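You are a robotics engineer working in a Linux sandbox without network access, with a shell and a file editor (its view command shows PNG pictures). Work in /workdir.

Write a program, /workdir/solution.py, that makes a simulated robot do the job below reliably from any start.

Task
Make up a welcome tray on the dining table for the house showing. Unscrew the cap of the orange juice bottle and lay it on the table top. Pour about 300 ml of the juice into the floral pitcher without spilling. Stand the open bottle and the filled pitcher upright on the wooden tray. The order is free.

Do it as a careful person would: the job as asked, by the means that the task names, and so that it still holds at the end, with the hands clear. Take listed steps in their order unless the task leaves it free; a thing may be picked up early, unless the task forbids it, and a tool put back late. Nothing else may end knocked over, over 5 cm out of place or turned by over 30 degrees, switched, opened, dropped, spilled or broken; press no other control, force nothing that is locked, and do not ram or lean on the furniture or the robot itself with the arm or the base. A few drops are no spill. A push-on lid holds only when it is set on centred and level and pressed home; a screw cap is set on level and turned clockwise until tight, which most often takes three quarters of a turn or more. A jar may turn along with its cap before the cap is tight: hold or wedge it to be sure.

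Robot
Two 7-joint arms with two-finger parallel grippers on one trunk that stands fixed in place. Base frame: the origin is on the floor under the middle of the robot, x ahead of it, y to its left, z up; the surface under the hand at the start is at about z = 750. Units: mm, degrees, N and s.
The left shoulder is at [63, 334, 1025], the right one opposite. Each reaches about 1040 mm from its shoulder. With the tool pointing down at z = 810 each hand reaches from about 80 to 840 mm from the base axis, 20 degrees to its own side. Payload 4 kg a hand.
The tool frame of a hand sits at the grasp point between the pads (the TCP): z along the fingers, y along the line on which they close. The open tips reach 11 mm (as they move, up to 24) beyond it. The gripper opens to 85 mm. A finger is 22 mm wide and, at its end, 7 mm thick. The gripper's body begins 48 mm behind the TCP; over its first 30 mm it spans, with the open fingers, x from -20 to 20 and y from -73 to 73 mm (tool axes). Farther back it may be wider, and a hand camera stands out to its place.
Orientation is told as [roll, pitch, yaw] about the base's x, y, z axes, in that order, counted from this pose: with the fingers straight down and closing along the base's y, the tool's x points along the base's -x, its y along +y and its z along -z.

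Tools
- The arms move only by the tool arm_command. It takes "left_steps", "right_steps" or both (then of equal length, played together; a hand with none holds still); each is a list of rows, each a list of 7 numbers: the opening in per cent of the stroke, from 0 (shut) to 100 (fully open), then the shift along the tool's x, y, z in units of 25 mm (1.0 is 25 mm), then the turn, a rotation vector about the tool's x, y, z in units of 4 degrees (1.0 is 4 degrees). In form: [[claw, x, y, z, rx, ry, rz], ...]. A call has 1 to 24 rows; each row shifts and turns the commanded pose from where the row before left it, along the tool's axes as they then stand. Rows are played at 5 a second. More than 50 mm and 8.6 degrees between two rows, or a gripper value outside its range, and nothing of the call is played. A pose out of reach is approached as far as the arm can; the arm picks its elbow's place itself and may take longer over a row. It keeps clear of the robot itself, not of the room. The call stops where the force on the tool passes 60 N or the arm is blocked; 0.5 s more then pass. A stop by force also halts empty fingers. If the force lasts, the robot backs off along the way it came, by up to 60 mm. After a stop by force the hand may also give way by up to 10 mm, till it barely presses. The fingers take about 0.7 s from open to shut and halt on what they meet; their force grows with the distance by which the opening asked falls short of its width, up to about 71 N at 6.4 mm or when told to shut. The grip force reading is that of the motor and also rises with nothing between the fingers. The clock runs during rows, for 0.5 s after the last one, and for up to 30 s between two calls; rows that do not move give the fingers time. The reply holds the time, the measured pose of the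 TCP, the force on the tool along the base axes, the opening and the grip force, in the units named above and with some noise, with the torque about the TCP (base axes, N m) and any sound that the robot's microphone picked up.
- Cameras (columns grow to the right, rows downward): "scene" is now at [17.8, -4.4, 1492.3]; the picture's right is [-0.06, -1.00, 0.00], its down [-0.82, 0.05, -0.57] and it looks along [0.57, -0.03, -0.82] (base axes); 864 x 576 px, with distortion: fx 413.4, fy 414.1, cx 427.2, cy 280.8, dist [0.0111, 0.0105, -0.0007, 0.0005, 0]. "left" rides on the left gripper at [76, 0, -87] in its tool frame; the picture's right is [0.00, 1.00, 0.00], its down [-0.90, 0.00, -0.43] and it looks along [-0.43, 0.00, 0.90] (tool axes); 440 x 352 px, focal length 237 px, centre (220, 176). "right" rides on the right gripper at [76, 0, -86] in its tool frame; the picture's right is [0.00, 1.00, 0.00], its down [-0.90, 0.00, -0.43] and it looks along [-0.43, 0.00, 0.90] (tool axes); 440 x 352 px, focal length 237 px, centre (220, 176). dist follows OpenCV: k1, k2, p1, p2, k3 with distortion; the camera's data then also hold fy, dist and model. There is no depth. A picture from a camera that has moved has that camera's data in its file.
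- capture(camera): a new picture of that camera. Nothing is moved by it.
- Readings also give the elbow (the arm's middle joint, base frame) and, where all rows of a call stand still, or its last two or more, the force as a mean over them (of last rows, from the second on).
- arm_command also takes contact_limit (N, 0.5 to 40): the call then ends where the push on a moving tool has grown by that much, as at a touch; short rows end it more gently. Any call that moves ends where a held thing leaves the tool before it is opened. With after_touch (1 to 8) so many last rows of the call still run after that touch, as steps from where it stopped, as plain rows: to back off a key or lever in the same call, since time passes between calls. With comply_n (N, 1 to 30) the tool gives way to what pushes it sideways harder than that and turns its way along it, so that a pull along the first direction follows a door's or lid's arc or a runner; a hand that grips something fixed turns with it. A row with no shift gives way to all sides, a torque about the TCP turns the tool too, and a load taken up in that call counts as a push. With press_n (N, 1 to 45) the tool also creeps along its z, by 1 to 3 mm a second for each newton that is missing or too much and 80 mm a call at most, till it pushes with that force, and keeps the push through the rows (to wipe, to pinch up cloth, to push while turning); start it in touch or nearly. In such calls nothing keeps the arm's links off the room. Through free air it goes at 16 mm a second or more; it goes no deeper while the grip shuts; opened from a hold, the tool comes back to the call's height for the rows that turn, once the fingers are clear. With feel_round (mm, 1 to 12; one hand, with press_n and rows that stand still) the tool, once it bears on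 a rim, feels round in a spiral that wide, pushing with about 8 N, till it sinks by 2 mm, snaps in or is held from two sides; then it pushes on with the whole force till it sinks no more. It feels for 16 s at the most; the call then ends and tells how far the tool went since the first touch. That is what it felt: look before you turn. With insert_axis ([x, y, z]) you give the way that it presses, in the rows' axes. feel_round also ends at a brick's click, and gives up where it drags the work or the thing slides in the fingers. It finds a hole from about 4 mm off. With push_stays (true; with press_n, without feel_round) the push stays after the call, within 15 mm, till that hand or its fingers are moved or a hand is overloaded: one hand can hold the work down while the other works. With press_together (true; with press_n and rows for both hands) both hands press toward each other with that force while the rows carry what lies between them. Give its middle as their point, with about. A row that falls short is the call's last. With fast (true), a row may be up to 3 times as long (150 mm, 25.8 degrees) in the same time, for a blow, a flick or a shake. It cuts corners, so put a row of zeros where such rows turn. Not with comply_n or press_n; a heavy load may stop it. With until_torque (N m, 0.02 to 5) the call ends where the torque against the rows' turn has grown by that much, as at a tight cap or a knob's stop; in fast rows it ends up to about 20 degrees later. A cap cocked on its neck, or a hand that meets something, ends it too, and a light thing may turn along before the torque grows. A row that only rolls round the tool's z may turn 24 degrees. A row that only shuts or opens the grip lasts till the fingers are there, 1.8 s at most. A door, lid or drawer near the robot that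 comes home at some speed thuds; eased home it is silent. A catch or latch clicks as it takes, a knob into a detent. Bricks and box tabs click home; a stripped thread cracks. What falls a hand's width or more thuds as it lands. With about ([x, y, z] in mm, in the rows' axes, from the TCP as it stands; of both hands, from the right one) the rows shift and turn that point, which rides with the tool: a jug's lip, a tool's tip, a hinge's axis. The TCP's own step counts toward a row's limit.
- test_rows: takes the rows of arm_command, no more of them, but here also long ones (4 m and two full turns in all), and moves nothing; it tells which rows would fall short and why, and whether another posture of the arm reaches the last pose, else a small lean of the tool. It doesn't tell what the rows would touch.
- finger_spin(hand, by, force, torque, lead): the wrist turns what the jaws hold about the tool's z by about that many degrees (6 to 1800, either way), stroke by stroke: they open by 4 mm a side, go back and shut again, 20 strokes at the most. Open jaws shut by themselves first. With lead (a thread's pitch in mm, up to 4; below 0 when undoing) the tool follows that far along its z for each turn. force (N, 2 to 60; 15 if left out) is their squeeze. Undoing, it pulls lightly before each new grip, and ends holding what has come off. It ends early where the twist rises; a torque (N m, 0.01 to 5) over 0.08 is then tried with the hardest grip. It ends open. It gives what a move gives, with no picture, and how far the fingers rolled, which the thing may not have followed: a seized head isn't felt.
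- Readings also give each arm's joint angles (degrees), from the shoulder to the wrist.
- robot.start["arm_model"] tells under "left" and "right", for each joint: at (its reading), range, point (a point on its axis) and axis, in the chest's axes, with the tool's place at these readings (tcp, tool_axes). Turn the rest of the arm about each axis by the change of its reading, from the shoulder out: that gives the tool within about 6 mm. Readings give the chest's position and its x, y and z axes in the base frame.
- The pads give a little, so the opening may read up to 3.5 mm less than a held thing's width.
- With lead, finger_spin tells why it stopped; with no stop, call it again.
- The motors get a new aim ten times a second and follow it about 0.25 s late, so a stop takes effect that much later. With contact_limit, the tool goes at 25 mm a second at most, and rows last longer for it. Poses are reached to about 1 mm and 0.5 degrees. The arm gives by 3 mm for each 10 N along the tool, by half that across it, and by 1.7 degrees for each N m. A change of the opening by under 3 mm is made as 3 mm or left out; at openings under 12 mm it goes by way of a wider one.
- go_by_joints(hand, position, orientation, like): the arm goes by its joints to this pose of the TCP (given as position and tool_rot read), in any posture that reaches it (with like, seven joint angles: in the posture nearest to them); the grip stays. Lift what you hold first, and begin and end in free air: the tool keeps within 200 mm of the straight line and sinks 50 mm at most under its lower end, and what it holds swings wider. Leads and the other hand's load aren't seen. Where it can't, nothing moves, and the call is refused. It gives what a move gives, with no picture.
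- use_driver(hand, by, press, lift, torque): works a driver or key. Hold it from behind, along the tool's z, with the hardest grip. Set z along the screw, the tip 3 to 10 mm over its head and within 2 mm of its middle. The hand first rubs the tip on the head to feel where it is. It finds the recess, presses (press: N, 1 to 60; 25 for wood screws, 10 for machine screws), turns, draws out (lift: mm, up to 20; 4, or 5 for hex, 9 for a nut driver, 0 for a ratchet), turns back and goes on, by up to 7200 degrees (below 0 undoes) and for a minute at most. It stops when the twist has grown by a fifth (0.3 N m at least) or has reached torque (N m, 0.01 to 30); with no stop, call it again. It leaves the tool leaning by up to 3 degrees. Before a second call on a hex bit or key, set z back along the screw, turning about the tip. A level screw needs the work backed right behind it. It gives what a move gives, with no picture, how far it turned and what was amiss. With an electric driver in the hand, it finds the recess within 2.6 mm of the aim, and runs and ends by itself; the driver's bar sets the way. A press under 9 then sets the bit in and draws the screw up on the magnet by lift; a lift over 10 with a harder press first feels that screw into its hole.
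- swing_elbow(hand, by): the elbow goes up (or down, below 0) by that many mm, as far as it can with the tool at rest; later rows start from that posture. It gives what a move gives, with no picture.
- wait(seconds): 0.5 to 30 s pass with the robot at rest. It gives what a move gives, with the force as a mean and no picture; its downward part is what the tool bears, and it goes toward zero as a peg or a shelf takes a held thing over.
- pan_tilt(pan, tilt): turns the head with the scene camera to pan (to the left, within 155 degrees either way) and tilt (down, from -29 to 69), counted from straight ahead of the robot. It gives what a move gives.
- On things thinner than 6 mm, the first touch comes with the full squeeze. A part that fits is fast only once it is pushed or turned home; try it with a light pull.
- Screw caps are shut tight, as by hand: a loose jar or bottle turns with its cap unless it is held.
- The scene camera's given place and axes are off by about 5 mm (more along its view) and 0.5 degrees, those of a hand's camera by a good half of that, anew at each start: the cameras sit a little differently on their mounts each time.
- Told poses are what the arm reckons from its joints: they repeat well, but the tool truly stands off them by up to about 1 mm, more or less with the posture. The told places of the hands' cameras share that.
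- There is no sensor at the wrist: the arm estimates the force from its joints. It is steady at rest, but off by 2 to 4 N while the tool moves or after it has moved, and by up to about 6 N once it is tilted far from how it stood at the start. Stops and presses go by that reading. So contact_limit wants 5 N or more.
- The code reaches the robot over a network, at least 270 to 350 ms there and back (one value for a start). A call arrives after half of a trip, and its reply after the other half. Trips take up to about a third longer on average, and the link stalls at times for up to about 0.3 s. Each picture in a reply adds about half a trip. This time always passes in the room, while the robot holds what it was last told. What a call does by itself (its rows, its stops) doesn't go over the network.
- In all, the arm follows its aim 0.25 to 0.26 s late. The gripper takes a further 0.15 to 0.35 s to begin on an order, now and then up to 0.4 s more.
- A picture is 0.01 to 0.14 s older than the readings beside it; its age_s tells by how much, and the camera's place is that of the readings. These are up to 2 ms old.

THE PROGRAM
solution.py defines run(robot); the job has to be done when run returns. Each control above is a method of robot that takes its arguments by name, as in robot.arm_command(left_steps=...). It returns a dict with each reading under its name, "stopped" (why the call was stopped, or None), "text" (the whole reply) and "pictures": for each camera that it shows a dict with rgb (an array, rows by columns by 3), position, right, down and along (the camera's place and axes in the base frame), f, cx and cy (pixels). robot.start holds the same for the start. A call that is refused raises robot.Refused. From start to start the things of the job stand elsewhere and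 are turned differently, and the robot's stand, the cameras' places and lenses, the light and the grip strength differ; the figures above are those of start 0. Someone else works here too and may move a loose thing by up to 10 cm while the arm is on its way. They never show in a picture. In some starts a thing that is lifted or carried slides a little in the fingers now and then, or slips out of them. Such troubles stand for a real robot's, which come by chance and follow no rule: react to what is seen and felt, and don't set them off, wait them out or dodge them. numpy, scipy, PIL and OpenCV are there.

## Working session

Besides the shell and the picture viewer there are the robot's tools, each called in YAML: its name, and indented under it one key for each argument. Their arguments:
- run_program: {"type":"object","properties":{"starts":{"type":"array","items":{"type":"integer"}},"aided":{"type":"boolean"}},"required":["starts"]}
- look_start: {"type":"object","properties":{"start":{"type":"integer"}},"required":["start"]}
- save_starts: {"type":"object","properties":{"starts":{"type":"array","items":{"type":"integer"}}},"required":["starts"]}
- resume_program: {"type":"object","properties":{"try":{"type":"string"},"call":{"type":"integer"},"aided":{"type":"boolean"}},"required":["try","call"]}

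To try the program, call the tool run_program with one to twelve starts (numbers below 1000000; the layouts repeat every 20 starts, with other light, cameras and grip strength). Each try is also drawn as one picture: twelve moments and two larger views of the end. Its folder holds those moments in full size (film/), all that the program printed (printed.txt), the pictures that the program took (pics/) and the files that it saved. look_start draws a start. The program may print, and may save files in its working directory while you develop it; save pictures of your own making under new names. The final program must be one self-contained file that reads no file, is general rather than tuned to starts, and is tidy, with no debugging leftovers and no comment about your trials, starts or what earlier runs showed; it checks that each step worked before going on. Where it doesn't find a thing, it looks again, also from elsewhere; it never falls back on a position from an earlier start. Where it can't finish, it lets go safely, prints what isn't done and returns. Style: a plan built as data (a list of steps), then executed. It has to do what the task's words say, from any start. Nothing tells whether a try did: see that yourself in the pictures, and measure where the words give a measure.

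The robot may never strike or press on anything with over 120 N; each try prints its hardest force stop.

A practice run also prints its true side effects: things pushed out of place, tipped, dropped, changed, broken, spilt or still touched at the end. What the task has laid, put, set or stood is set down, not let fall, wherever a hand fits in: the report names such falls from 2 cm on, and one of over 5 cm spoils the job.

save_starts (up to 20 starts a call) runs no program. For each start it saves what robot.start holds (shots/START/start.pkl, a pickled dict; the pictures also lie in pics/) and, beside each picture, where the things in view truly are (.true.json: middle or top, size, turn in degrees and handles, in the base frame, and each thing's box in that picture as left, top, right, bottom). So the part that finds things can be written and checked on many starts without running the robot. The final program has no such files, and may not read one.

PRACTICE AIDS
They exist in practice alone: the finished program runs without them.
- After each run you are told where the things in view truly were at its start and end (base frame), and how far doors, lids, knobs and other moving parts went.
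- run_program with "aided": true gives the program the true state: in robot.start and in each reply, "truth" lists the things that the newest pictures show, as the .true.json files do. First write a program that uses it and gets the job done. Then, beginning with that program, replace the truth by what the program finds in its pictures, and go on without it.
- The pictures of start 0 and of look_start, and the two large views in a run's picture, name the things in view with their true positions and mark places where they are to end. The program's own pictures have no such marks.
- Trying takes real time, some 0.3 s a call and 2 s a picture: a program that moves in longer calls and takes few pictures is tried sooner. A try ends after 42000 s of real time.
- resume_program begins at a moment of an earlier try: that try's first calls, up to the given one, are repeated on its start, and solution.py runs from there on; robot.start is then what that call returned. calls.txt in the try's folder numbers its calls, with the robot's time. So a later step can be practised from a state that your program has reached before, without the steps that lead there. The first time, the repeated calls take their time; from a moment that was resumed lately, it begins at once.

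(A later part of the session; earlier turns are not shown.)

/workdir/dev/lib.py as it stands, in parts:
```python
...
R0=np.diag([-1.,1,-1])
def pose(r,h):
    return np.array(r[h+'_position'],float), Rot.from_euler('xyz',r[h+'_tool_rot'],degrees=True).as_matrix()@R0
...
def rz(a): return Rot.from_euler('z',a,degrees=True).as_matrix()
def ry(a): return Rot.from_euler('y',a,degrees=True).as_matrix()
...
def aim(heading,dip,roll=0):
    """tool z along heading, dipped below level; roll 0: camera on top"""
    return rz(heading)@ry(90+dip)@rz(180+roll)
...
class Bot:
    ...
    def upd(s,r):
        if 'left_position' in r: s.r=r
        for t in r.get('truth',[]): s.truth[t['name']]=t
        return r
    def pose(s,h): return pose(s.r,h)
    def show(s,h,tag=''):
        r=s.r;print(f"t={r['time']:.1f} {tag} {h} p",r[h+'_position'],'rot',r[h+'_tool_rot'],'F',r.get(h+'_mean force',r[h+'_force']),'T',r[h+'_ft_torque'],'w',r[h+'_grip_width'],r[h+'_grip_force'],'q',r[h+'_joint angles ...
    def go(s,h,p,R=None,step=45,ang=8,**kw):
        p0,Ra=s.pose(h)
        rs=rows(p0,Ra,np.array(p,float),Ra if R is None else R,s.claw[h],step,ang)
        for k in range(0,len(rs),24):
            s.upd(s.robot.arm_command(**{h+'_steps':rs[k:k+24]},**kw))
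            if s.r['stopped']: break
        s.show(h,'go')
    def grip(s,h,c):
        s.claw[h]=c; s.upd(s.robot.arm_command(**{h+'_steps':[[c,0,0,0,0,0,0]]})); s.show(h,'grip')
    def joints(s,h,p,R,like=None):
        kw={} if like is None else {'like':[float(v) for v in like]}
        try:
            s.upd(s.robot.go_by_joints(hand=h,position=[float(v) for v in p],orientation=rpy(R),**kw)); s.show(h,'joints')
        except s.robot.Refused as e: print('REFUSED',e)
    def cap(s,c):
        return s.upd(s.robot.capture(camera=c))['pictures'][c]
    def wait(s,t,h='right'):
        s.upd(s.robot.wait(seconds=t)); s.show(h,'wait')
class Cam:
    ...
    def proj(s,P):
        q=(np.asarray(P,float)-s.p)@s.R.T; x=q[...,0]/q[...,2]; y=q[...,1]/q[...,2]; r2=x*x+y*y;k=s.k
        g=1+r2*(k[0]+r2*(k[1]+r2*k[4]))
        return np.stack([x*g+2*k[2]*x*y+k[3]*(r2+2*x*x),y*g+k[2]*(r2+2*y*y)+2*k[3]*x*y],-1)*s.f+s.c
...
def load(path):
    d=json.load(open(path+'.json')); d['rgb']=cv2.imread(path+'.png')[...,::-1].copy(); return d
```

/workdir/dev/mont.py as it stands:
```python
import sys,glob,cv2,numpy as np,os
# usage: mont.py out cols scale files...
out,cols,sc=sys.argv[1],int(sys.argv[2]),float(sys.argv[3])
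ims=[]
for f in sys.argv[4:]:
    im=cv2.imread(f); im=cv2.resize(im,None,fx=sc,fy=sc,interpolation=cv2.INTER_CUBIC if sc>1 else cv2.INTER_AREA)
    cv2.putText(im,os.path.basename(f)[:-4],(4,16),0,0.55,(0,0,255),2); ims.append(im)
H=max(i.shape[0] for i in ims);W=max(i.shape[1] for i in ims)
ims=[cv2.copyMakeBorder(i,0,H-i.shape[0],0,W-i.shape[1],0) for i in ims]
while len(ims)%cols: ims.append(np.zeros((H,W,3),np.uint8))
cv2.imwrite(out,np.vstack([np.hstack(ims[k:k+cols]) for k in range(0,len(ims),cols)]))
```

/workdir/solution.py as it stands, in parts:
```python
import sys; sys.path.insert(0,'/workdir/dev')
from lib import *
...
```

View /workdir/v/a.png

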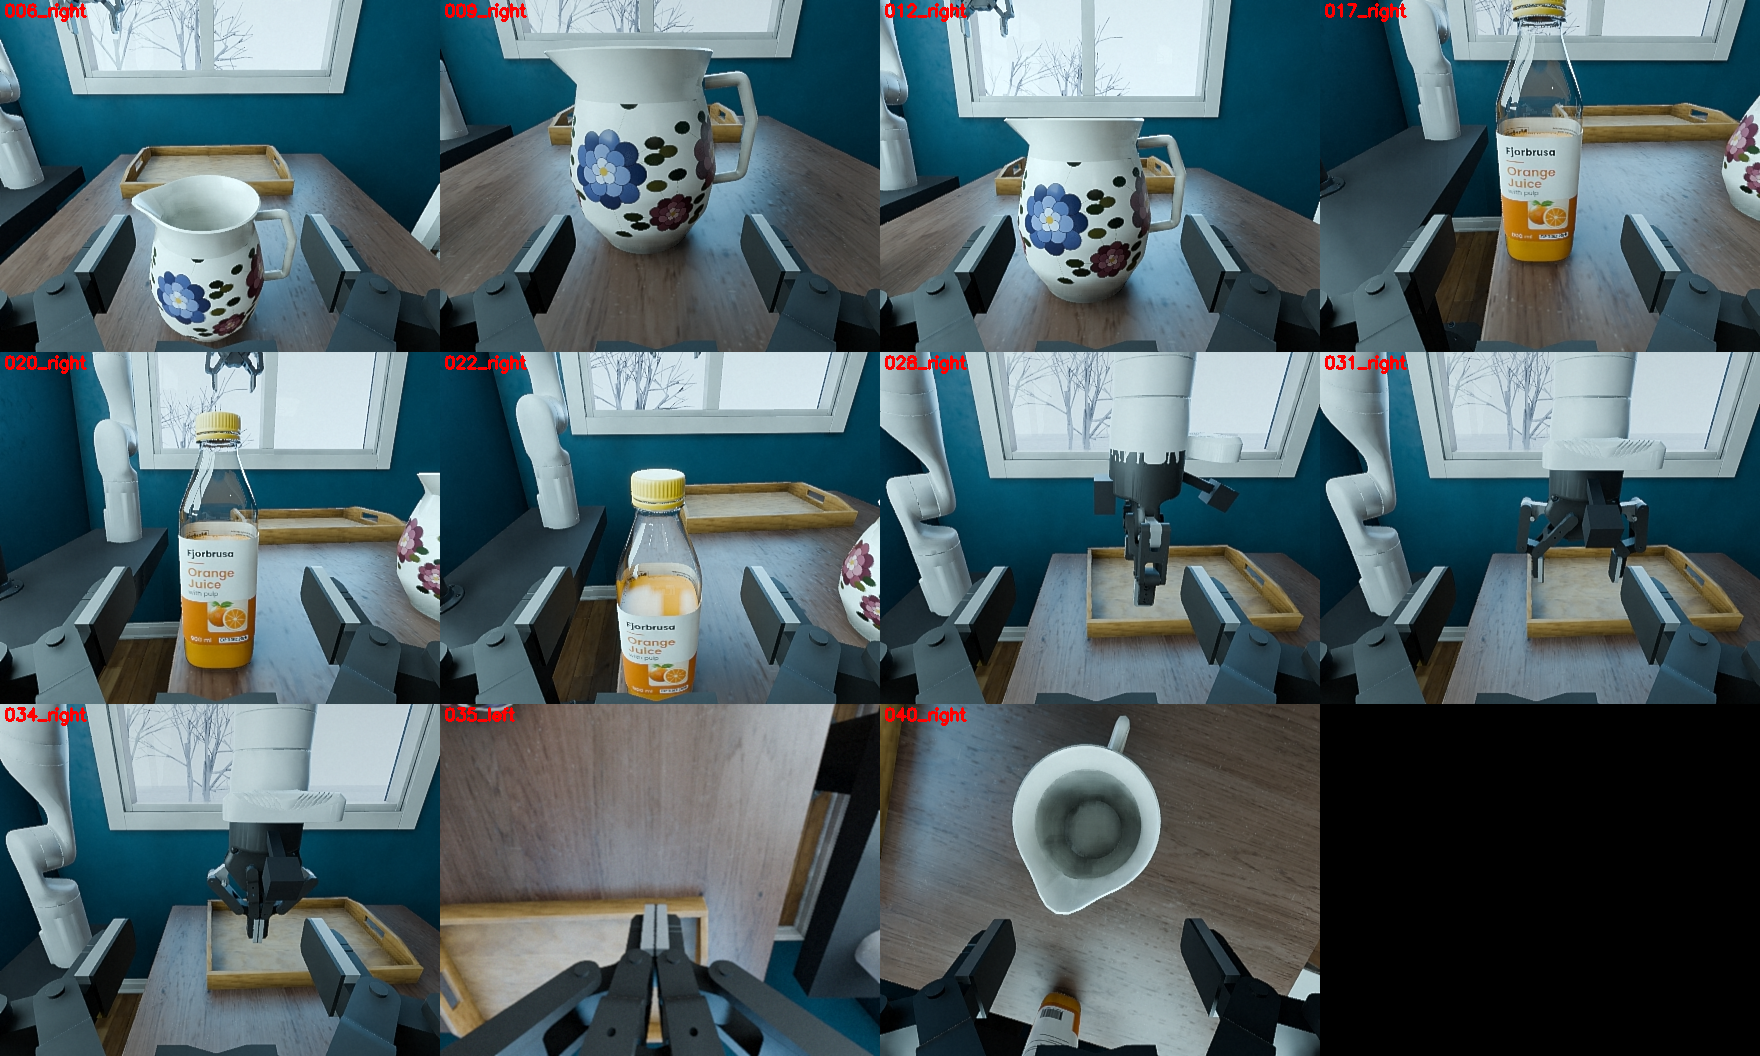

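```bash
cd /workdir; cat > dev/rect.py <<'EOF'
import sys; sys.path.insert(0,'/workdir/dev')
from lib import *
def rect(d,O,U,V,ur,vr,s=3,grid=20):
    c=Cam(d); u=np.arange(ur[0],ur[1],1/s); v=np.arange(vr[1],vr[0],-1/s)
    P=np.array(O,float)+u[None,:,None]*np.array(U,float)+v[:,None,None]*np.array(V,float)
    uv=c.proj(P).astype(np.float32)-0.5
    im=cv2.remap(d['rgb'][...,::-1].copy(),uv[...,0],uv[...,1],cv2.INTER_CUBIC)
    ov=im.copy()
    for a in range(int(np.ceil(ur[0]/grid))*grid,int(ur[1]),grid):
        x=int((a-ur[0])*s); cv2.line(ov,(x,0),(x,im.shape[0]),(0,0,255),1); cv2.putText(im,str(a),(x+1,12),0,0.38,(0,255,0),1)
    for a in range(int(np.ceil(vr[0]/grid))*grid,int(vr[1]),grid):
        y=int((vr[1]-a)*s); cv2.line(ov,(0,y),(im.shape[1],y),(0,0,255),1); cv2.putText(im,str(a),(1,y-1),0,0.38,(0,255,0),1)
    return cv2.addWeighted(im,0.75,ov,0.25,0)
if __name__=='__main__':
    D='runs/003_start13/pics/'
    a=rect(load(D+'009_right'),[666,-100,750],[1,0,0],[0,0,1],(-110,130),(-10,250))
    b=rect(load(D+'020_right'),[319,-151,750],[1,0,0],[0,0,1],(-60,60),(-10,250))
    c=rect(load(D+'028_right'),[479.6,100,1000],[1,0,0],[0,0,1],(-80,130),(-40,220))
    cv2.imwrite('v/a.png',np.hstack([a,b,c]))
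    a=rect(load(D+'040_right'),[666,-100,936],[1,0,0],[0,1,0],(-110,130),(-100,100))
    b=rect(load(D+'031_right'),[479.6,100,1000],[1,0,0],[0,0,1],(-100,100),(-40,160))
    c=rect(load(D+'034_right'),[479.6,100,1000],[1,0,0],[0,0,1],(-100,100),(-40,160))
    cv2.imwrite('v/b.png',np.hstack([a,b,c]))
EOF
python3 dev/rect.py
```

```text
(no output)
```

View /workdir/v/a.png

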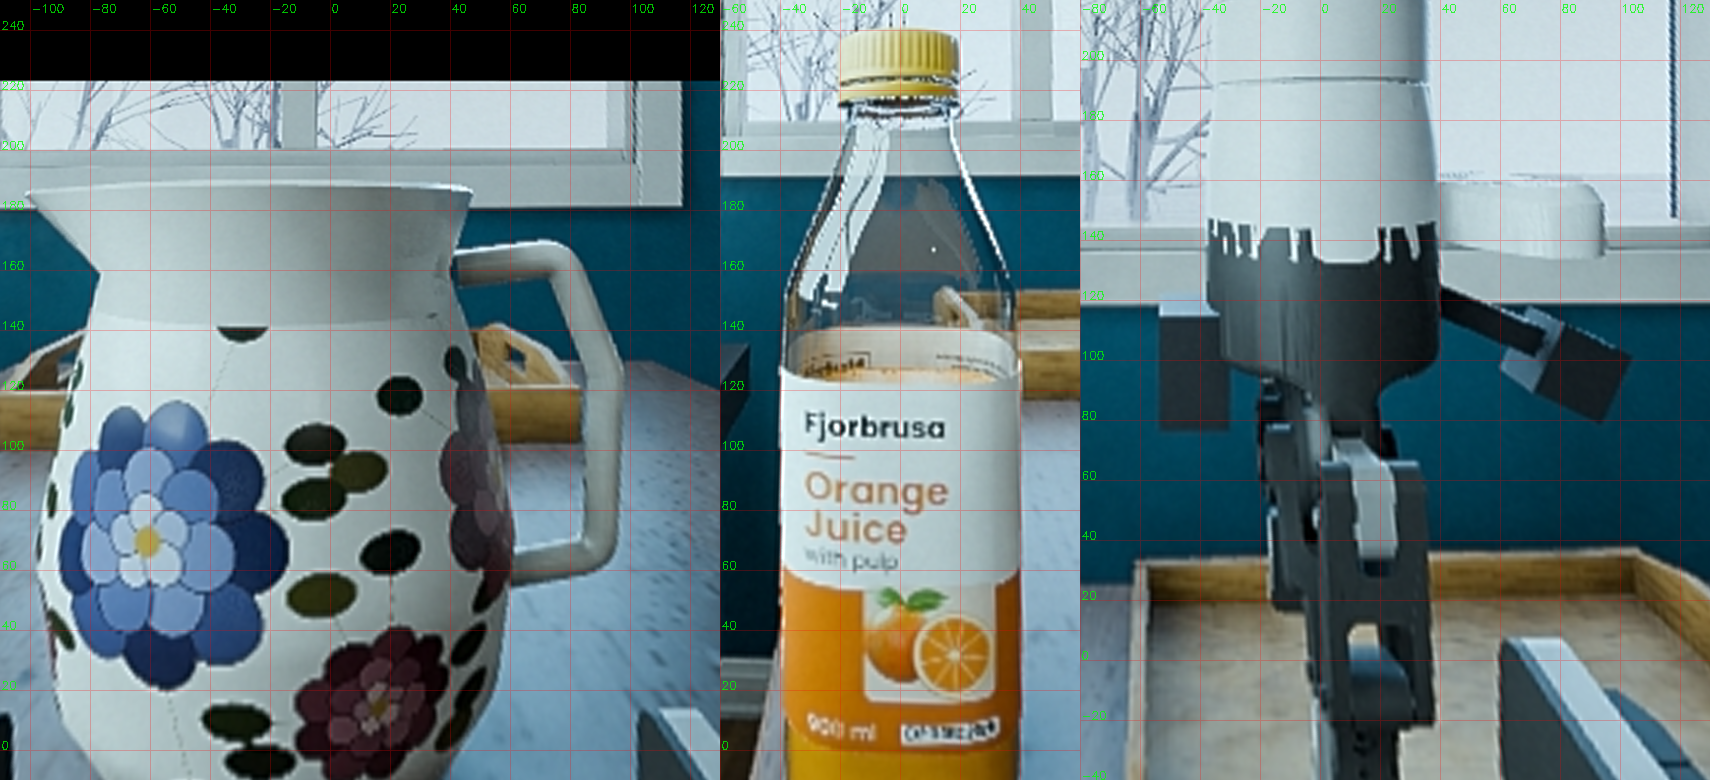

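View /workdir/v/b.png

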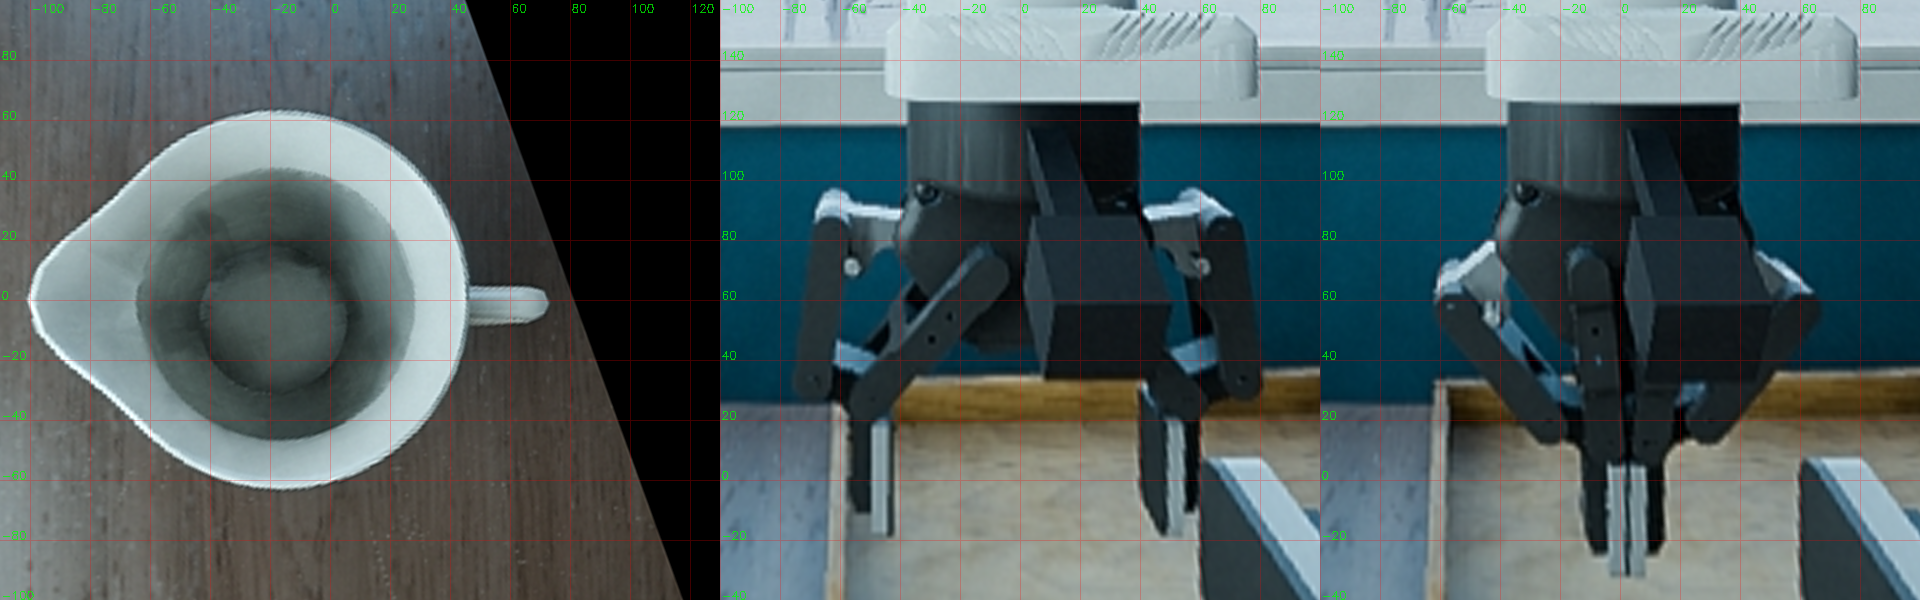

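```bash
cd /workdir; cat >> dev/lib.py <<'EOF'
def ik(h,p,R,psi=0.):
    s=1 if h=='left' else -1
    S=np.array([60,330*s,1025.]);a,b=420.8,314.4
    W=np.array(p,float)-309.5*R[:,2]; d=np.linalg.norm(W-S); n=(W-S)/d
    up=np.array([0,0,1.])-n*n[2]; up/=np.linalg.norm(up); out=np.cross(up,n)*s
    m=(a*a-b*b+d*d)/(2*d); E=S+n*m+np.sqrt(max(a*a-m*m,1))*(up*np.cos(np.radians(psi))+out*np.sin(np.radians(psi)))
    u=(E-S)/a; t1=np.degrees(np.arctan2(u[1],u[0])); t2=np.degrees(np.arccos(u[2]))
    if abs(t1)>120: t1-=180*np.sign(t1); t2=-t2
    A=rz(t1)@ry(t2); f=A.T@(W-E)/np.linalg.norm(W-E); t3=np.degrees(np.arctan2(f[1],f[0])); t4=np.degrees(np.arccos(f[2]))
    M=(A@rz(t3)@ry(t4)).T@R@rz(180); t5,t6,t7=Rot.from_matrix(M).as_euler('ZYZ',degrees=True)
    return np.array([t1,t2,t3,t4,t5,t6,t7])*(np.array([-1,1,1,1,1,1,1]) if s>0 else np.array([1,1,-1,1,-1,1,-1]))
def hd(a): return np.array([np.cos(np.radians(a)),np.sin(np.radians(a)),0])
UP=np.array([0,0,1.])
EOF
cat > solution.py <<'EOF'
import sys; sys.path.insert(0,'/workdir/dev')
from lib import *
def run(robot):
    b=Bot(robot)
    def T(n): t=b.truth[n]; print('   TRUTH',{k:v for k,v in t.items() if k not in('box','size')}); return t
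    B=np.array(b.truth['orange juice bottle']['centre']); B[2]=750
    t=b.truth['floral pitcher']; P=np.array(t['centre'])-17*hd(t['yaw']); P[2]=750
    b.go('right',[380,-380,1150],R0@rz(90))
    az=115
    R=aim(az+180,75,90); g=P+hd(az)*61+UP*186
    b.claw['left']=55
    b.joints('left',g-R[:,2]*70,R,ik('left',g-R[:,2]*70,R)); b.grip('left',55); b.cap('left')
    b.go('left',g,R,contact_limit=8); b.cap('left')
    b.grip('left',0); b.cap('scene'); T('floral pitcher'); b.wait(1,'left')
    b.go('left',g+UP*25,R,step=8); b.wait(1,'left'); b.cap('scene'); b.cap('left'); T('floral pitcher')
    b.go('left',g+UP*85,R,step=20)
    P2=np.array([660,374,762.]); az2=170
    R2=aim(az2+180,75,90); g2=P2+hd(az2)*61+UP*186
    b.go('left',g2+UP*73,R2,step=30,ang=5); b.wait(1,'left'); b.cap('scene'); T('floral pitcher')
    b.go('left',g2+UP*15,R2,step=20)
    b.go('left',g2-UP*8,R2,step=3,contact_limit=6); b.wait(1,'left'); b.cap('scene'); T('floral pitcher')
    b.grip('left',55); p,R=b.pose('left'); b.go('left',p-R[:,2]*90,R); b.cap('scene'); T('floral pitcher')
    # bottle
    h=87; R=aim(h,12); g=B+UP*100-hd(h)*4
    b.joints('right',g-hd(h)*110+UP*150,R,ik('right',g-hd(h)*110+UP*150,R,30))
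    b.go('right',g-hd(h)*110,R); b.cap('right')
    b.go('right',g,R,contact_limit=8); b.cap('right')
    b.grip('right',84); b.grip('right',80); b.grip('right',0); b.cap('right'); b.cap('scene'); T('orange juice bottle')
    R=aim(-60,90); c=B+UP*236
    b.joints('left',c+UP*90,R,ik('left',c+UP*90,R)); b.grip('left',80); b.cap('left')
    b.go('left',c+UP*9,R,step=20); b.cap('left')
    b.upd(robot.finger_spin(hand='left',by=-900,force=40,torque=3,lead=-3)); print(b.r['text'])
    b.cap('left'); b.cap('scene'); T('lid'); T('orange juice bottle')
EOF
```

```text
(no output)
```

run_program:
  starts: [13]
  aided: true

```text
start 13: the program ran to its end; ended at 96 s after 42 calls; force stops 0; side effects: juice is still touched; juice/cap is still touched; picture: runs/004_start13/film.png
truly, at the start (base frame, mm): orange juice bottle middle [319.0, -151.0, 866.0], turned -3.0 degrees; dining table top top [670.0, 10.0, 750.0], turned 90.0 degrees; floral pitcher middle [666.0, -100.0, 843.0], turned 0.0 degrees; wooden tray middle [630.0, 374.0, 781.0], turned -178.0 degrees; lid middle [319.0, -151.0, 979.0], turned -3.0 degrees
truly, at the end (base frame, mm): orange juice bottle middle [318.0, -150.0, 867.0], turned -2.0 degrees; floral pitcher middle [660.0, 388.0, 852.0], turned 54.0 degrees; wooden tray middle [630.0, 374.0, 781.0], turned -178.0 degrees; lid middle [318.0, -150.0, 987.0], turned -3.0 degrees
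.9, -264.9, 849.4] rot [1.9, 78.4, -91.5] F [1.5, 3.8, 2.0] T [-0.46, -0.2, 0.36] w 85.2 0.1 q [-70.8, 70.0, -33.7, 124.1, -28.5, 52.8, 157.3]  
t=50.4 go right p [318.2, -154.8, 849.1] rot [-0.4, 77.6, -93.1] F [-0.1, 2.1, 2.3] T [-0.49, -0.24, 0.02] w 85.2 0.0 q [-65.1, 82.5, -49.5, 134.2, -31.8, 24.3, 152.3]  
t=52.3 grip right p [318.5, -155.5, 849.1] rot [-0.2, 77.5, -93.0] F [0.11, 2.02, 2.59] T [-0.48, -0.23, 0.02] w 72.0 3.9 q [-65.2, 82.4, -49.5, 134.2, -31.8, 24.3, 152.3]  
t=53.5 grip right p [318.5, -155.7, 849.3] rot [-0.1, 77.6, -92.9] F [0.36, 1.9, 2.98] T [-0.35, -0.28, 0.05] w 70.0 11.2 q [-65.3, 82.5, -49.4, 134.2, -31.8, 24.5, 152.3]  
t=55.5 grip right p [318.6, -155.8, 849.9] rot [-0.1, 77.5, -92.9] F [0.31, 2.42, 2.8] T [-0.33, -0.25, 0.03] w 65.2 52.5 q [-65.3, 82.3, -49.5, 134.2, -31.8, 24.4, 152.2]  
   TRUTH {'name': 'orange juice bottle', 'centre': [319.0, -150.0, 867.0], 'yaw': -2.0, 'tilt': 0, 'foot_top_z': [750.0, 983.0]}
t=63.4 joints left p [318.9, -151.6, 1075.8] rot [0.0, 0.0, 120.2] F [0.5, 0.8, -0.7] T [0.05, 0.09, 0.12] w 47.2 0.1 q [61.4, 33.6, -0.4, 54.6, 0.2, 91.8, -1.9]  
t=65.0 grip left p [319.0, -151.4, 1075.6] rot [0.0, -0.1, 120.2] F [0.52, 0.93, -0.73] T [0.02, 0.1, 0.11] w 68.5 0.0 q [61.4, 33.6, -0.4, 54.7, 0.2, 91.8, -1.9]  
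t=67.3 go left p [318.8, -151.3, 995.5] rot [0.0, -0.1, 119.7] F [0.3, 0.3, 1.7] T [-0.31, -0.17, 0.16] w 68.5 0.1 q [61.0, 34.7, -1.1, 67.3, 0.6, 78.0, -1.7]  
time: 95.2
left_position: [318.2, -150.2, 1004.0]
left_tool_rot: [-0.1, -0.3, -60.3]
left_force: [1.2, 1.1, -0.4]
left_ft_torque: [-0.32, 0.08, 0.08]
left_grip_width: 40.5
left_grip_force: 55.1
left_joint angles: [79.6, 36.2, 34.7, 68.0, -20.1, 81.2, -166.9]
left_elbow: [111.9, 84.0, 1362.0]
right_position: [318.1, -155.9, 849.8]
right_tool_rot: [-0.1, 77.7, -92.8]
right_force: [1.6, 2.1, 1.0]
right_ft_torque: [-0.32, -0.16, 0.3]
right_grip_width: 64.0
right_grip_force: 44.9
right_joint angles: [-65.3, 82.4, -49.4, 134.1, -31.6, 24.7, 152.2]
right_elbow: [226.9, -712.0, 1085.2]
chest position: [0.0, -0.1, 1024.9]
chest axes: [[1.0, 0.0, 0.0], [0.0, 1.0, 0.0], [0.0, 0.0, 1.0]]
head pan, tilt: [-2.5, 53.6]
fingers rolled: -360.0
strokes: 3
stopped: it has come off its thread and is still held
   TRUTH {'name': 'lid', 'centre': [318.0, -150.0, 988.0], 'yaw': -3.0, 'tilt': 0, 'foot_top_z': [980.0, 995.0]}
   TRUTH {'name': 'orange juice bottle', 'centre': [318.0, -150.0, 867.0], 'yaw': -2.0, 'tilt': 0, 'foot_top_z': [750.0, 983.0]}
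```

```bash
cd /workdir; head -27 runs/004_start13/printed.txt; cat runs/004_start13/calls.txt | tail -5; python3 dev/mont.py v/a.png 4 1 $(ls runs/004_start13/pics/*_right.png runs/004_start13/pics/*_left.png | grep -v 000_ | sort); python3 dev/mont.py v/b.png 3 0.66 $(ls runs/004_start13/pics/*_scene.png | grep -v 000_ | tail -6)
```

```text
t=3.1 go right p [379.5, -380.6, 1149.4] rot [0.0, 0.2, -90.0] F [-0.6, -0.4, -0.1] T [0.04, -0.1, 0.04] w 85.2 0.0 q [-25.9, 1.8, -17.2, 85.8, 0.4, 92.4, 98.7]  
t=6.0 joints left p [616.1, -28.0, 1003.4] rot [-15.2, 0.0, 24.9] F [-1.0, 1.9, 1.9] T [-0.44, -0.27, 0.16] w 85.2 0.0 q [27.2, 42.2, -3.0, 54.2, -7.2, 71.4, 127.4]  
t=7.8 grip left p [615.8, -28.0, 1003.5] rot [-15.2, 0.0, 24.9] F [-0.99, 1.69, 1.67] T [-0.43, -0.3, 0.09] w 47.2 0.0 q [27.2, 42.2, -3.0, 54.3, -7.2, 71.4, 127.4]  
t=11.9 go left p [622.3, -45.1, 936.1] rot [-14.7, -0.2, 24.9] F [-0.5, 1.3, 1.0] T [-0.17, 0.05, 0.24] w 47.2 0.1 q [28.3, 46.7, -3.5, 57.9, -6.3, 63.4, 127.0]  
t=14.1 grip left p [623.2, -45.3, 937.3] rot [-15.9, -0.2, 25.0] F [0.25, 0.71, 1.3] T [-0.75, -0.32, 0.21] w 4.0 52.6 q [27.7, 46.0, -3.9, 59.3, -6.8, 61.6, 127.4]  
   TRUTH {'name': 'floral pitcher', 'centre': [664.0, -99.0, 843.0], 'yaw': -1.0, 'tilt': 0, 'foot_top_z': [750.0, 937.0]}
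t=16.4 wait left p [623.2, -45.0, 937.2] rot [-16.0, -0.2, 25.0] F [0.79, -0.02, 3.33] T [-0.84, -0.38, 0.19] w 4.0 52.8 q [27.7, 46.0, -4.0, 59.5, -6.9, 61.5, 127.5]  
t=18.1 go left p [623.6, -43.9, 959.3] rot [-13.4, 0.2, 25.0] F [-0.3, 0.3, -7.6] T [0.11, -0.01, 0.28] w 4.0 52.7 q [28.6, 46.9, -3.2, 52.8, -5.7, 69.4, 125.8]  
t=19.8 wait left p [623.1, -44.4, 959.0] rot [-13.9, 0.3, 25.0] F [0.4, 1.06, -7.1] T [0.01, 0.14, 0.03] w 4.0 52.5 q [28.4, 46.6, -3.5, 53.6, -5.9, 68.6, 126.1]  
   TRUTH {'name': 'floral pitcher', 'centre': [661.0, -93.0, 862.0], 'yaw': -1.0, 'tilt': 4, 'foot_top_z': [761.0, 962.0]}
t=22.6 go left p [623.0, -44.7, 1021.3] rot [-14.6, 0.1, 25.0] F [-1.1, 0.6, -4.8] T [0.2, -0.12, 0.39] w 4.0 52.7 q [29.1, 44.9, -1.6, 45.5, -7.4, 77.7, 125.7]  
t=27.1 go left p [599.4, 383.7, 1020.7] rot [-15.1, 0.1, 80.0] F [-1.3, 1.0, -5.8] T [-0.01, 0.1, 0.08] w 4.0 52.5 q [1.6, 23.1, 15.2, 84.5, -13.3, 59.5, 117.1]  
t=28.9 wait left p [599.5, 383.8, 1020.7] rot [-15.1, 0.1, 80.0] F [-1.37, 1.1, -5.82] T [-0.01, 0.11, 0.06] w 4.0 52.7 q [1.6, 23.1, 15.2, 84.5, -13.4, 59.5, 117.1]  
   TRUTH {'name': 'floral pitcher', 'centre': [663.0, 387.0, 924.0], 'yaw': 54.0, 'tilt': 3, 'foot_top_z': [826.0, 1023.0]}
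t=30.8 go left p [600.6, 384.5, 962.7] rot [-15.2, 0.0, 79.9] F [-0.4, -0.4, -4.9] T [0.03, 0.08, 0.08] w 4.0 52.6 q [0.4, 26.2, 13.5, 91.0, -14.8, 50.0, 119.3]  
t=33.0 go left p [599.9, 385.3, 950.2] rot [-15.3, 0.1, 79.9] F [-0.1, 0.4, -3.1] T [0.18, 0.03, 0.15] w 4.0 53.0 q [-0.2, 26.8, 12.8, 92.5, -15.3, 47.8, 119.9] STOP stopped in row 7 (left hand): the force on the tool changed by as much as was asked; the commanded pose now lies on the row's line, as far along as the tool got 
t=34.9 wait left p [600.0, 385.2, 950.2] rot [-15.3, 0.1, 79.9] F [-0.07, 0.24, -3.58] T [0.19, 0.03, 0.15] w 4.0 52.8 q [-0.1, 26.8, 12.8, 92.5, -15.3, 47.9, 119.9]  
   TRUTH {'name': 'floral pitcher', 'centre': [664.0, 388.0, 854.0], 'yaw': 54.0, 'tilt': 3, 'foot_top_z': [756.0, 952.0]}
t=37.7 grip left p [600.6, 384.2, 948.8] rot [-15.1, 0.0, 80.0] F [-0.35, -0.2, 0.38] T [0.15, 0.01, 0.02] w 47.2 0.0 q [0.0, 27.1, 12.9, 92.3, -15.1, 48.0, 119.6]  
t=39.3 go left p [576.8, 388.9, 1035.9] rot [-15.1, 0.0, 80.0] F [-0.5, 0.5, 0.8] T [-0.2, -0.17, 0.12] w 47.2 0.2 q [-0.1, 19.6, 13.5, 86.7, -11.7, 60.6, 116.8]  
   TRUTH {'name': 'floral pitcher', 'centre': [660.0, 388.0, 852.0], 'yaw': 54.0, 'tilt': 0, 'foot_top_z': [759.0, 945.0]}
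t=43.1 joints right p [313.6, -264.6, 1000.4] rot [-0.8, 78.1, -93.6] F [1.0, 3.6, 0.9] T [-0.36, -0.24, 0.19] w 85.2 0.0 q [-76.4, 46.2, -44.9, 126.5, -36.1, 68.9, 144.9]  
t=44.7 go right p [312.9, -264.9, 849.4] rot [1.9, 78.4, -91.5] F [1.5, 3.8, 2.0] T [-0.46, -0.2, 0.36] w 85.2 0.1 q [-70.8, 70.0, -33.7, 124.1, -28.5, 52.8, 157.3]  
t=50.4 go right p [318.2, -154.8, 849.1] rot [-0.4, 77.6, -93.1] F [-0.1, 2.1, 2.3] T [-0.49, -0.24, 0.02] w 85.2 0.0 q [-65.1, 82.5, -49.5, 134.2, -31.8, 24.3, 152.3]  
t=52.3 grip right p [318.5, -155.5, 849.1] rot [-0.2, 77.5, -93.0] F [0.11, 2.02, 2.59] T [-0.48, -0.23, 0.02] w 72.0 3.9 q [-65.2, 82.4, -49.5, 134.2, -31.8, 24.3, 152.3]  
t=53.5 grip right p [318.5, -155.7, 849.3] rot [-0.1, 77.6, -92.9] F [0.36, 1.9, 2.98] T [-0.35, -0.28, 0.05] w 70.0 11.2 q [-65.3, 82.5, -49.4, 134.2, -31.8, 24.5, 152.3]  
t=55.5 grip right p [318.6, -155.8, 849.9] rot [-0.1, 77.5, -92.9] F [0.31, 2.42, 2.8] T [-0.33, -0.25, 0.03] w 65.2 52.5 q [-65.3, 82.3, -49.5, 134.2, -31.8, 24.4, 152.2]  
38 67.3 s arm_command
39 67.6 s capture
40 95.2 s finger_spin
41 95.6 s capture
42 96.1 s capture
```

View /workdir/v/a.png

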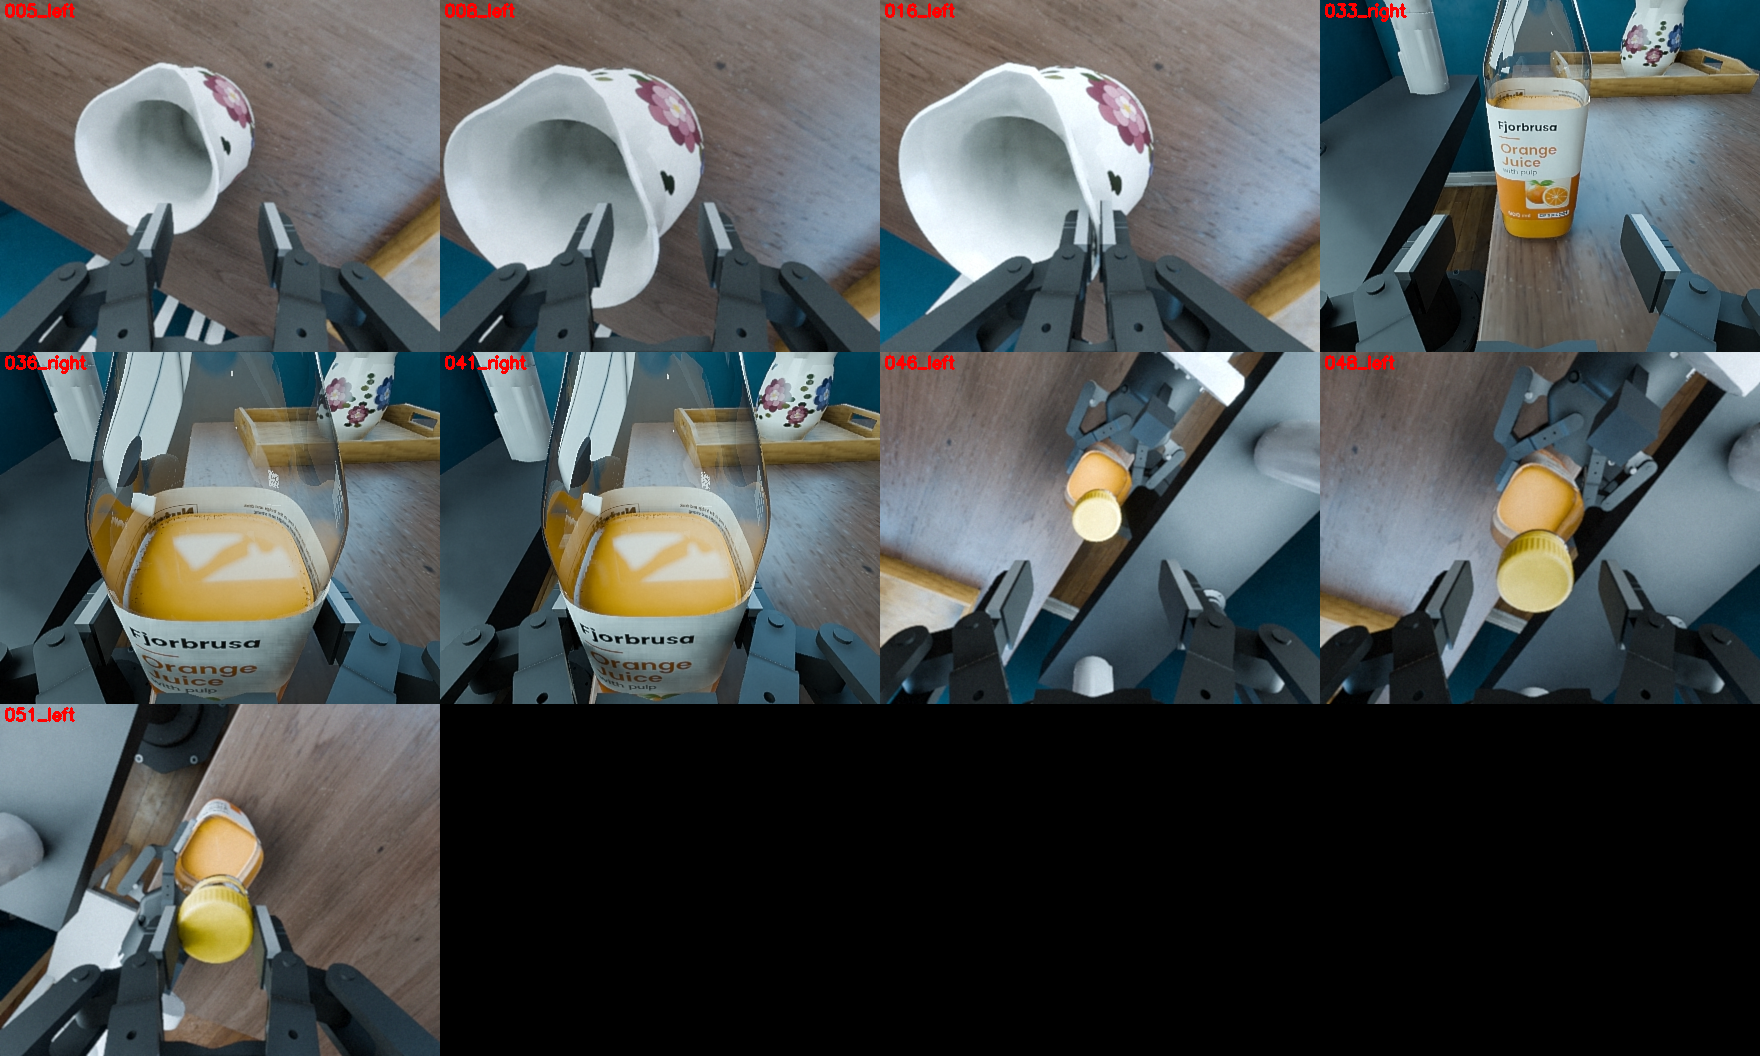

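View /workdir/v/b.png

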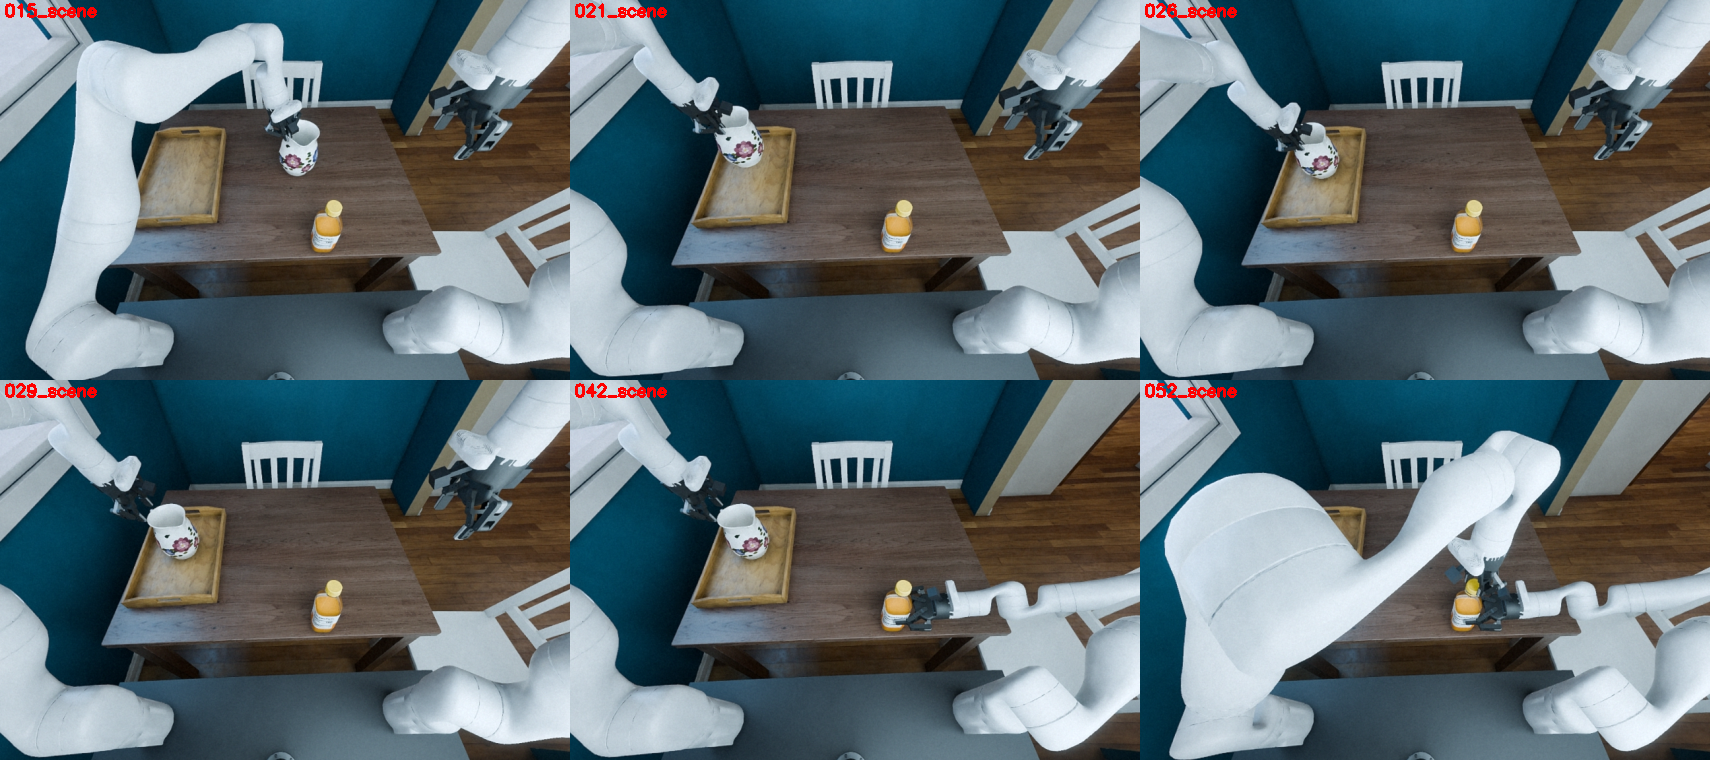

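```bash
cd /workdir; cat >> dev/lib.py <<'EOF'
def path_rows(p0,Ra,poses,claw):
    out=[]
    for p,R in poses:
        out.append([float(v) for v in [claw,*(Ra.T@(p-p0)/25),*(Rot.from_matrix(Ra.T@R).as_rotvec(degrees=True)/4)]]); p0,Ra=p,R
    return out
def play(b,h,poses,tag='',**kw):
    rs=path_rows(*b.pose(h),poses,b.claw[h])
    for k in range(0,len(rs),24):
        b.upd(b.robot.arm_command(**{h+'_steps':rs[k:k+24]},**kw))
        if b.r['stopped']: break
    b.show(h,tag)
EOF
cat > solution.py <<'EOF'
import sys; sys.path.insert(0,'/workdir/dev')
from lib import *
def run(robot):
    b=Bot(robot); b.claw={'left':0,'right':0}
    b.wait(0.5)
    def T(n): t=b.truth[n]; print('   TRUTH',{k:v for k,v in t.items() if k not in('box','size')}); return t
    p,R=b.pose('left'); b.go('left',p+UP*50,R,step=10)
    R=aim(0,90); b.go('left',[420,60,1050],R); b.go('left',[420,60,790],R); b.go('left',[420,60,765],R,step=2,contact_limit=6)
    b.cap('left'); T('lid')
    b.grip('left',80); b.go('left',[420,60,1000],R); b.cap('left'); T('lid')
    P=np.array([660,388,759.])-17*hd(54)
    R=aim(-20,65); cam=P+UP*186-hd(-20)*0+np.array([-20,20,230]); 
    R=aim(-20,60); b.go('left',cam-R@[76,0,-87],R); b.cap('left')
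    p,R=b.pose('right'); b.wait(1); b.go('right',p+UP*25,R,step=8); b.wait(1); b.cap('right'); b.go('right',p+UP*130,R,step=20); b.wait(1)
    h=50; R1=aim(h,12); side=hd(h-90)*-1   # mouth goes to the hand's left
    def at(th,back=20):
        Q=Rot.from_rotvec(-hd(h)*th,degrees=True).as_matrix()
        z=np.interp(th,[0,40,60,75,90],[70,65,52,38,25]); d=np.interp(th,[0,40,60],[150,50,back])
        lip=P+UP*(186+z)-side*d
        return lip-Q@(UP*133+hd(h)*4+side*16),Q@R1
    b.go('right',*at(0),step=25,ang=5); b.wait(1); b.cap('right'); b.cap('scene')
    th=0
    def tilt(to,rate):
        nonlocal th
        n=int(np.ceil(abs(to-th)/rate)); play(b,'right',[at(t) for t in np.linspace(th,to,n+1)[1:]],f'tilt {to}'); th=to
    tilt(60,4); b.cap('left'); b.cap('scene')
    for a in (66,70,73,76,79,82,85):
        tilt(a,0.5); b.cap('left'); b.wait(3); b.cap('left'); b.cap('right')
    b.cap('scene'); T('orange juice bottle')
    tilt(60,2); tilt(0,4); b.wait(2); b.cap('right'); b.cap('left'); b.cap('scene'); T('orange juice bottle'); print(b.truth)
EOF
```

```text
(no output)
```

resume_program:
  try: "004_start13"
  call: 42
  aided: true

```text
start 13: the program ran to its end; ended at 206 s after 67 calls; force stops 0; side effects: juice is still touched; picture: runs/005_start13/film.png
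truly, at the start (base frame, mm): orange juice bottle middle [319.0, -151.0, 866.0], turned -3.0 degrees; dining table top top [670.0, 10.0, 750.0], turned 90.0 degrees; floral pitcher middle [666.0, -100.0, 843.0], turned 0.0 degrees; wooden tray middle [630.0, 374.0, 781.0], turned -178.0 degrees; lid middle [319.0, -151.0, 979.0], turned -3.0 degrees
truly, at the end (base frame, mm): orange juice bottle middle [781.0, 270.0, 908.0], turned -39.0 degrees; dining table top top [670.0, 10.0, 750.0], turned 90.0 degrees; floral pitcher middle [660.0, 388.0, 852.0], turned 54.0 degrees; wooden tray middle [630.0, 374.0, 781.0], turned -178.0 degrees; lid middle [420.0, 59.0, 757.0], turned -127.0 degrees
.7, -73.8, 64.5, 2.4, -42.2, 151.2]  
t=179.0 wait right p [765.4, 271.3, 968.6] rot [87.6, 11.1, -52.3] F [-0.05, 3.15, -4.09] T [-0.18, 0.0, -0.27] w 63.2 46.5 q [16.3, 87.6, -73.8, 64.5, 2.3, -42.2, 151.3]  
t=181.9 tilt 82 right p [765.7, 272.6, 974.2] rot [88.3, 7.7, -51.8] F [0.3, 3.9, -4.8] T [0.05, -0.08, -0.58] w 63.2 46.7 q [16.9, 85.0, -68.8, 64.3, 2.5, -41.9, 149.0]  
t=186.2 wait right p [765.7, 272.6, 974.4] rot [88.3, 7.7, -51.8] F [0.27, 3.91, -4.63] T [0.06, -0.1, -0.58] w 63.2 46.4 q [16.9, 85.0, -68.9, 64.3, 2.5, -41.9, 149.0]  
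t=189.1 tilt 85 right p [765.5, 272.2, 978.7] rot [89.1, 5.0, -52.0] F [0.3, 4.3, -3.2] T [-0.18, 0.06, -0.54] w 63.2 46.7 q [17.3, 84.4, -67.6, 64.4, 3.0, -42.8, 149.9]  
t=193.4 wait right p [765.5, 272.1, 978.7] rot [89.1, 5.0, -52.0] F [0.48, 4.08, -2.61] T [-0.21, 0.08, -0.48] w 63.2 45.9 q [17.3, 84.4, -67.6, 64.4, 3.0, -42.8, 149.9]  
   TRUTH {'name': 'orange juice bottle', 'centre': [761.0, 286.0, 980.0], 'yaw': -29.0, 'tilt': 85, 'foot_top_z': [932.0, 1028.0]}
t=198.2 tilt 60 right p [756.9, 279.5, 944.2] rot [82.9, 29.1, -53.9] F [1.1, 3.6, -1.8] T [-0.18, 0.12, -0.26] w 63.2 46.0 q [16.5, 89.0, -75.9, 64.4, -2.2, -40.3, 139.1]  
t=202.1 tilt 0 right p [776.5, 264.7, 894.5] rot [5.8, 78.5, -124.2] F [1.8, 4.2, 11.7] T [-0.81, -0.3, -0.18] w 62.8 46.0 q [11.2, 100.4, -95.2, 58.6, -17.2, -22.1, 117.8]  
t=204.8 wait right p [776.3, 264.7, 894.5] rot [6.0, 78.6, -124.1] F [2.19, 4.2, 11.71] T [-0.81, -0.31, -0.17] w 62.8 45.7 q [11.3, 100.5, -95.2, 58.6, -17.1, -22.1, 117.8]  
   TRUTH {'name': 'orange juice bottle', 'centre': [781.0, 270.0, 908.0], 'yaw': -39.0, 'tilt': 10, 'foot_top_z': [786.0, 1030.0]}
{'orange juice bottle': {'name': 'orange juice bottle', 'centre': [781.0, 270.0, 908.0], 'size': [74.0, 74.0, 233.0], 'yaw': -39.0, 'tilt': 10, 'foot_top_z': [786.0, 1030.0]}, 'dining table top': {'name': 'dining table top', 'top': [670.0, 10.0, 750.0], 'size': [1084.0, 784.0], 'yaw': 90.0}, 'floral pitcher': {'name': 'floral pitcher', 'centre': [660.0, 388.0, 852.0], 'size': [200.0, 146.0, 186.0], 'yaw': 54.0, 'tilt': 0, 'foot_top_z': [759.0, 945.0]}, 'wooden tray': {'name': 'wooden tray', 'centre': [630.0, 374.0, 781.0], 'size': [460.0, 310.0, 62.0], 'yaw': -178.0, 'tilt': 0, 'foot_top_z': [750.0, 812.0], 'handles': [[854.0, 381.0, 806.0], [406.0, 367.0, 806.0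]]}, 'lid': {'name': 'lid', 'centre': [420.0, 59.0, 757.0], 'size': [41.0, 41.0, 15.0], 'yaw': -127.0, 'tilt': 0, 'foot_top_z': [750.0, 765.0]}}
```

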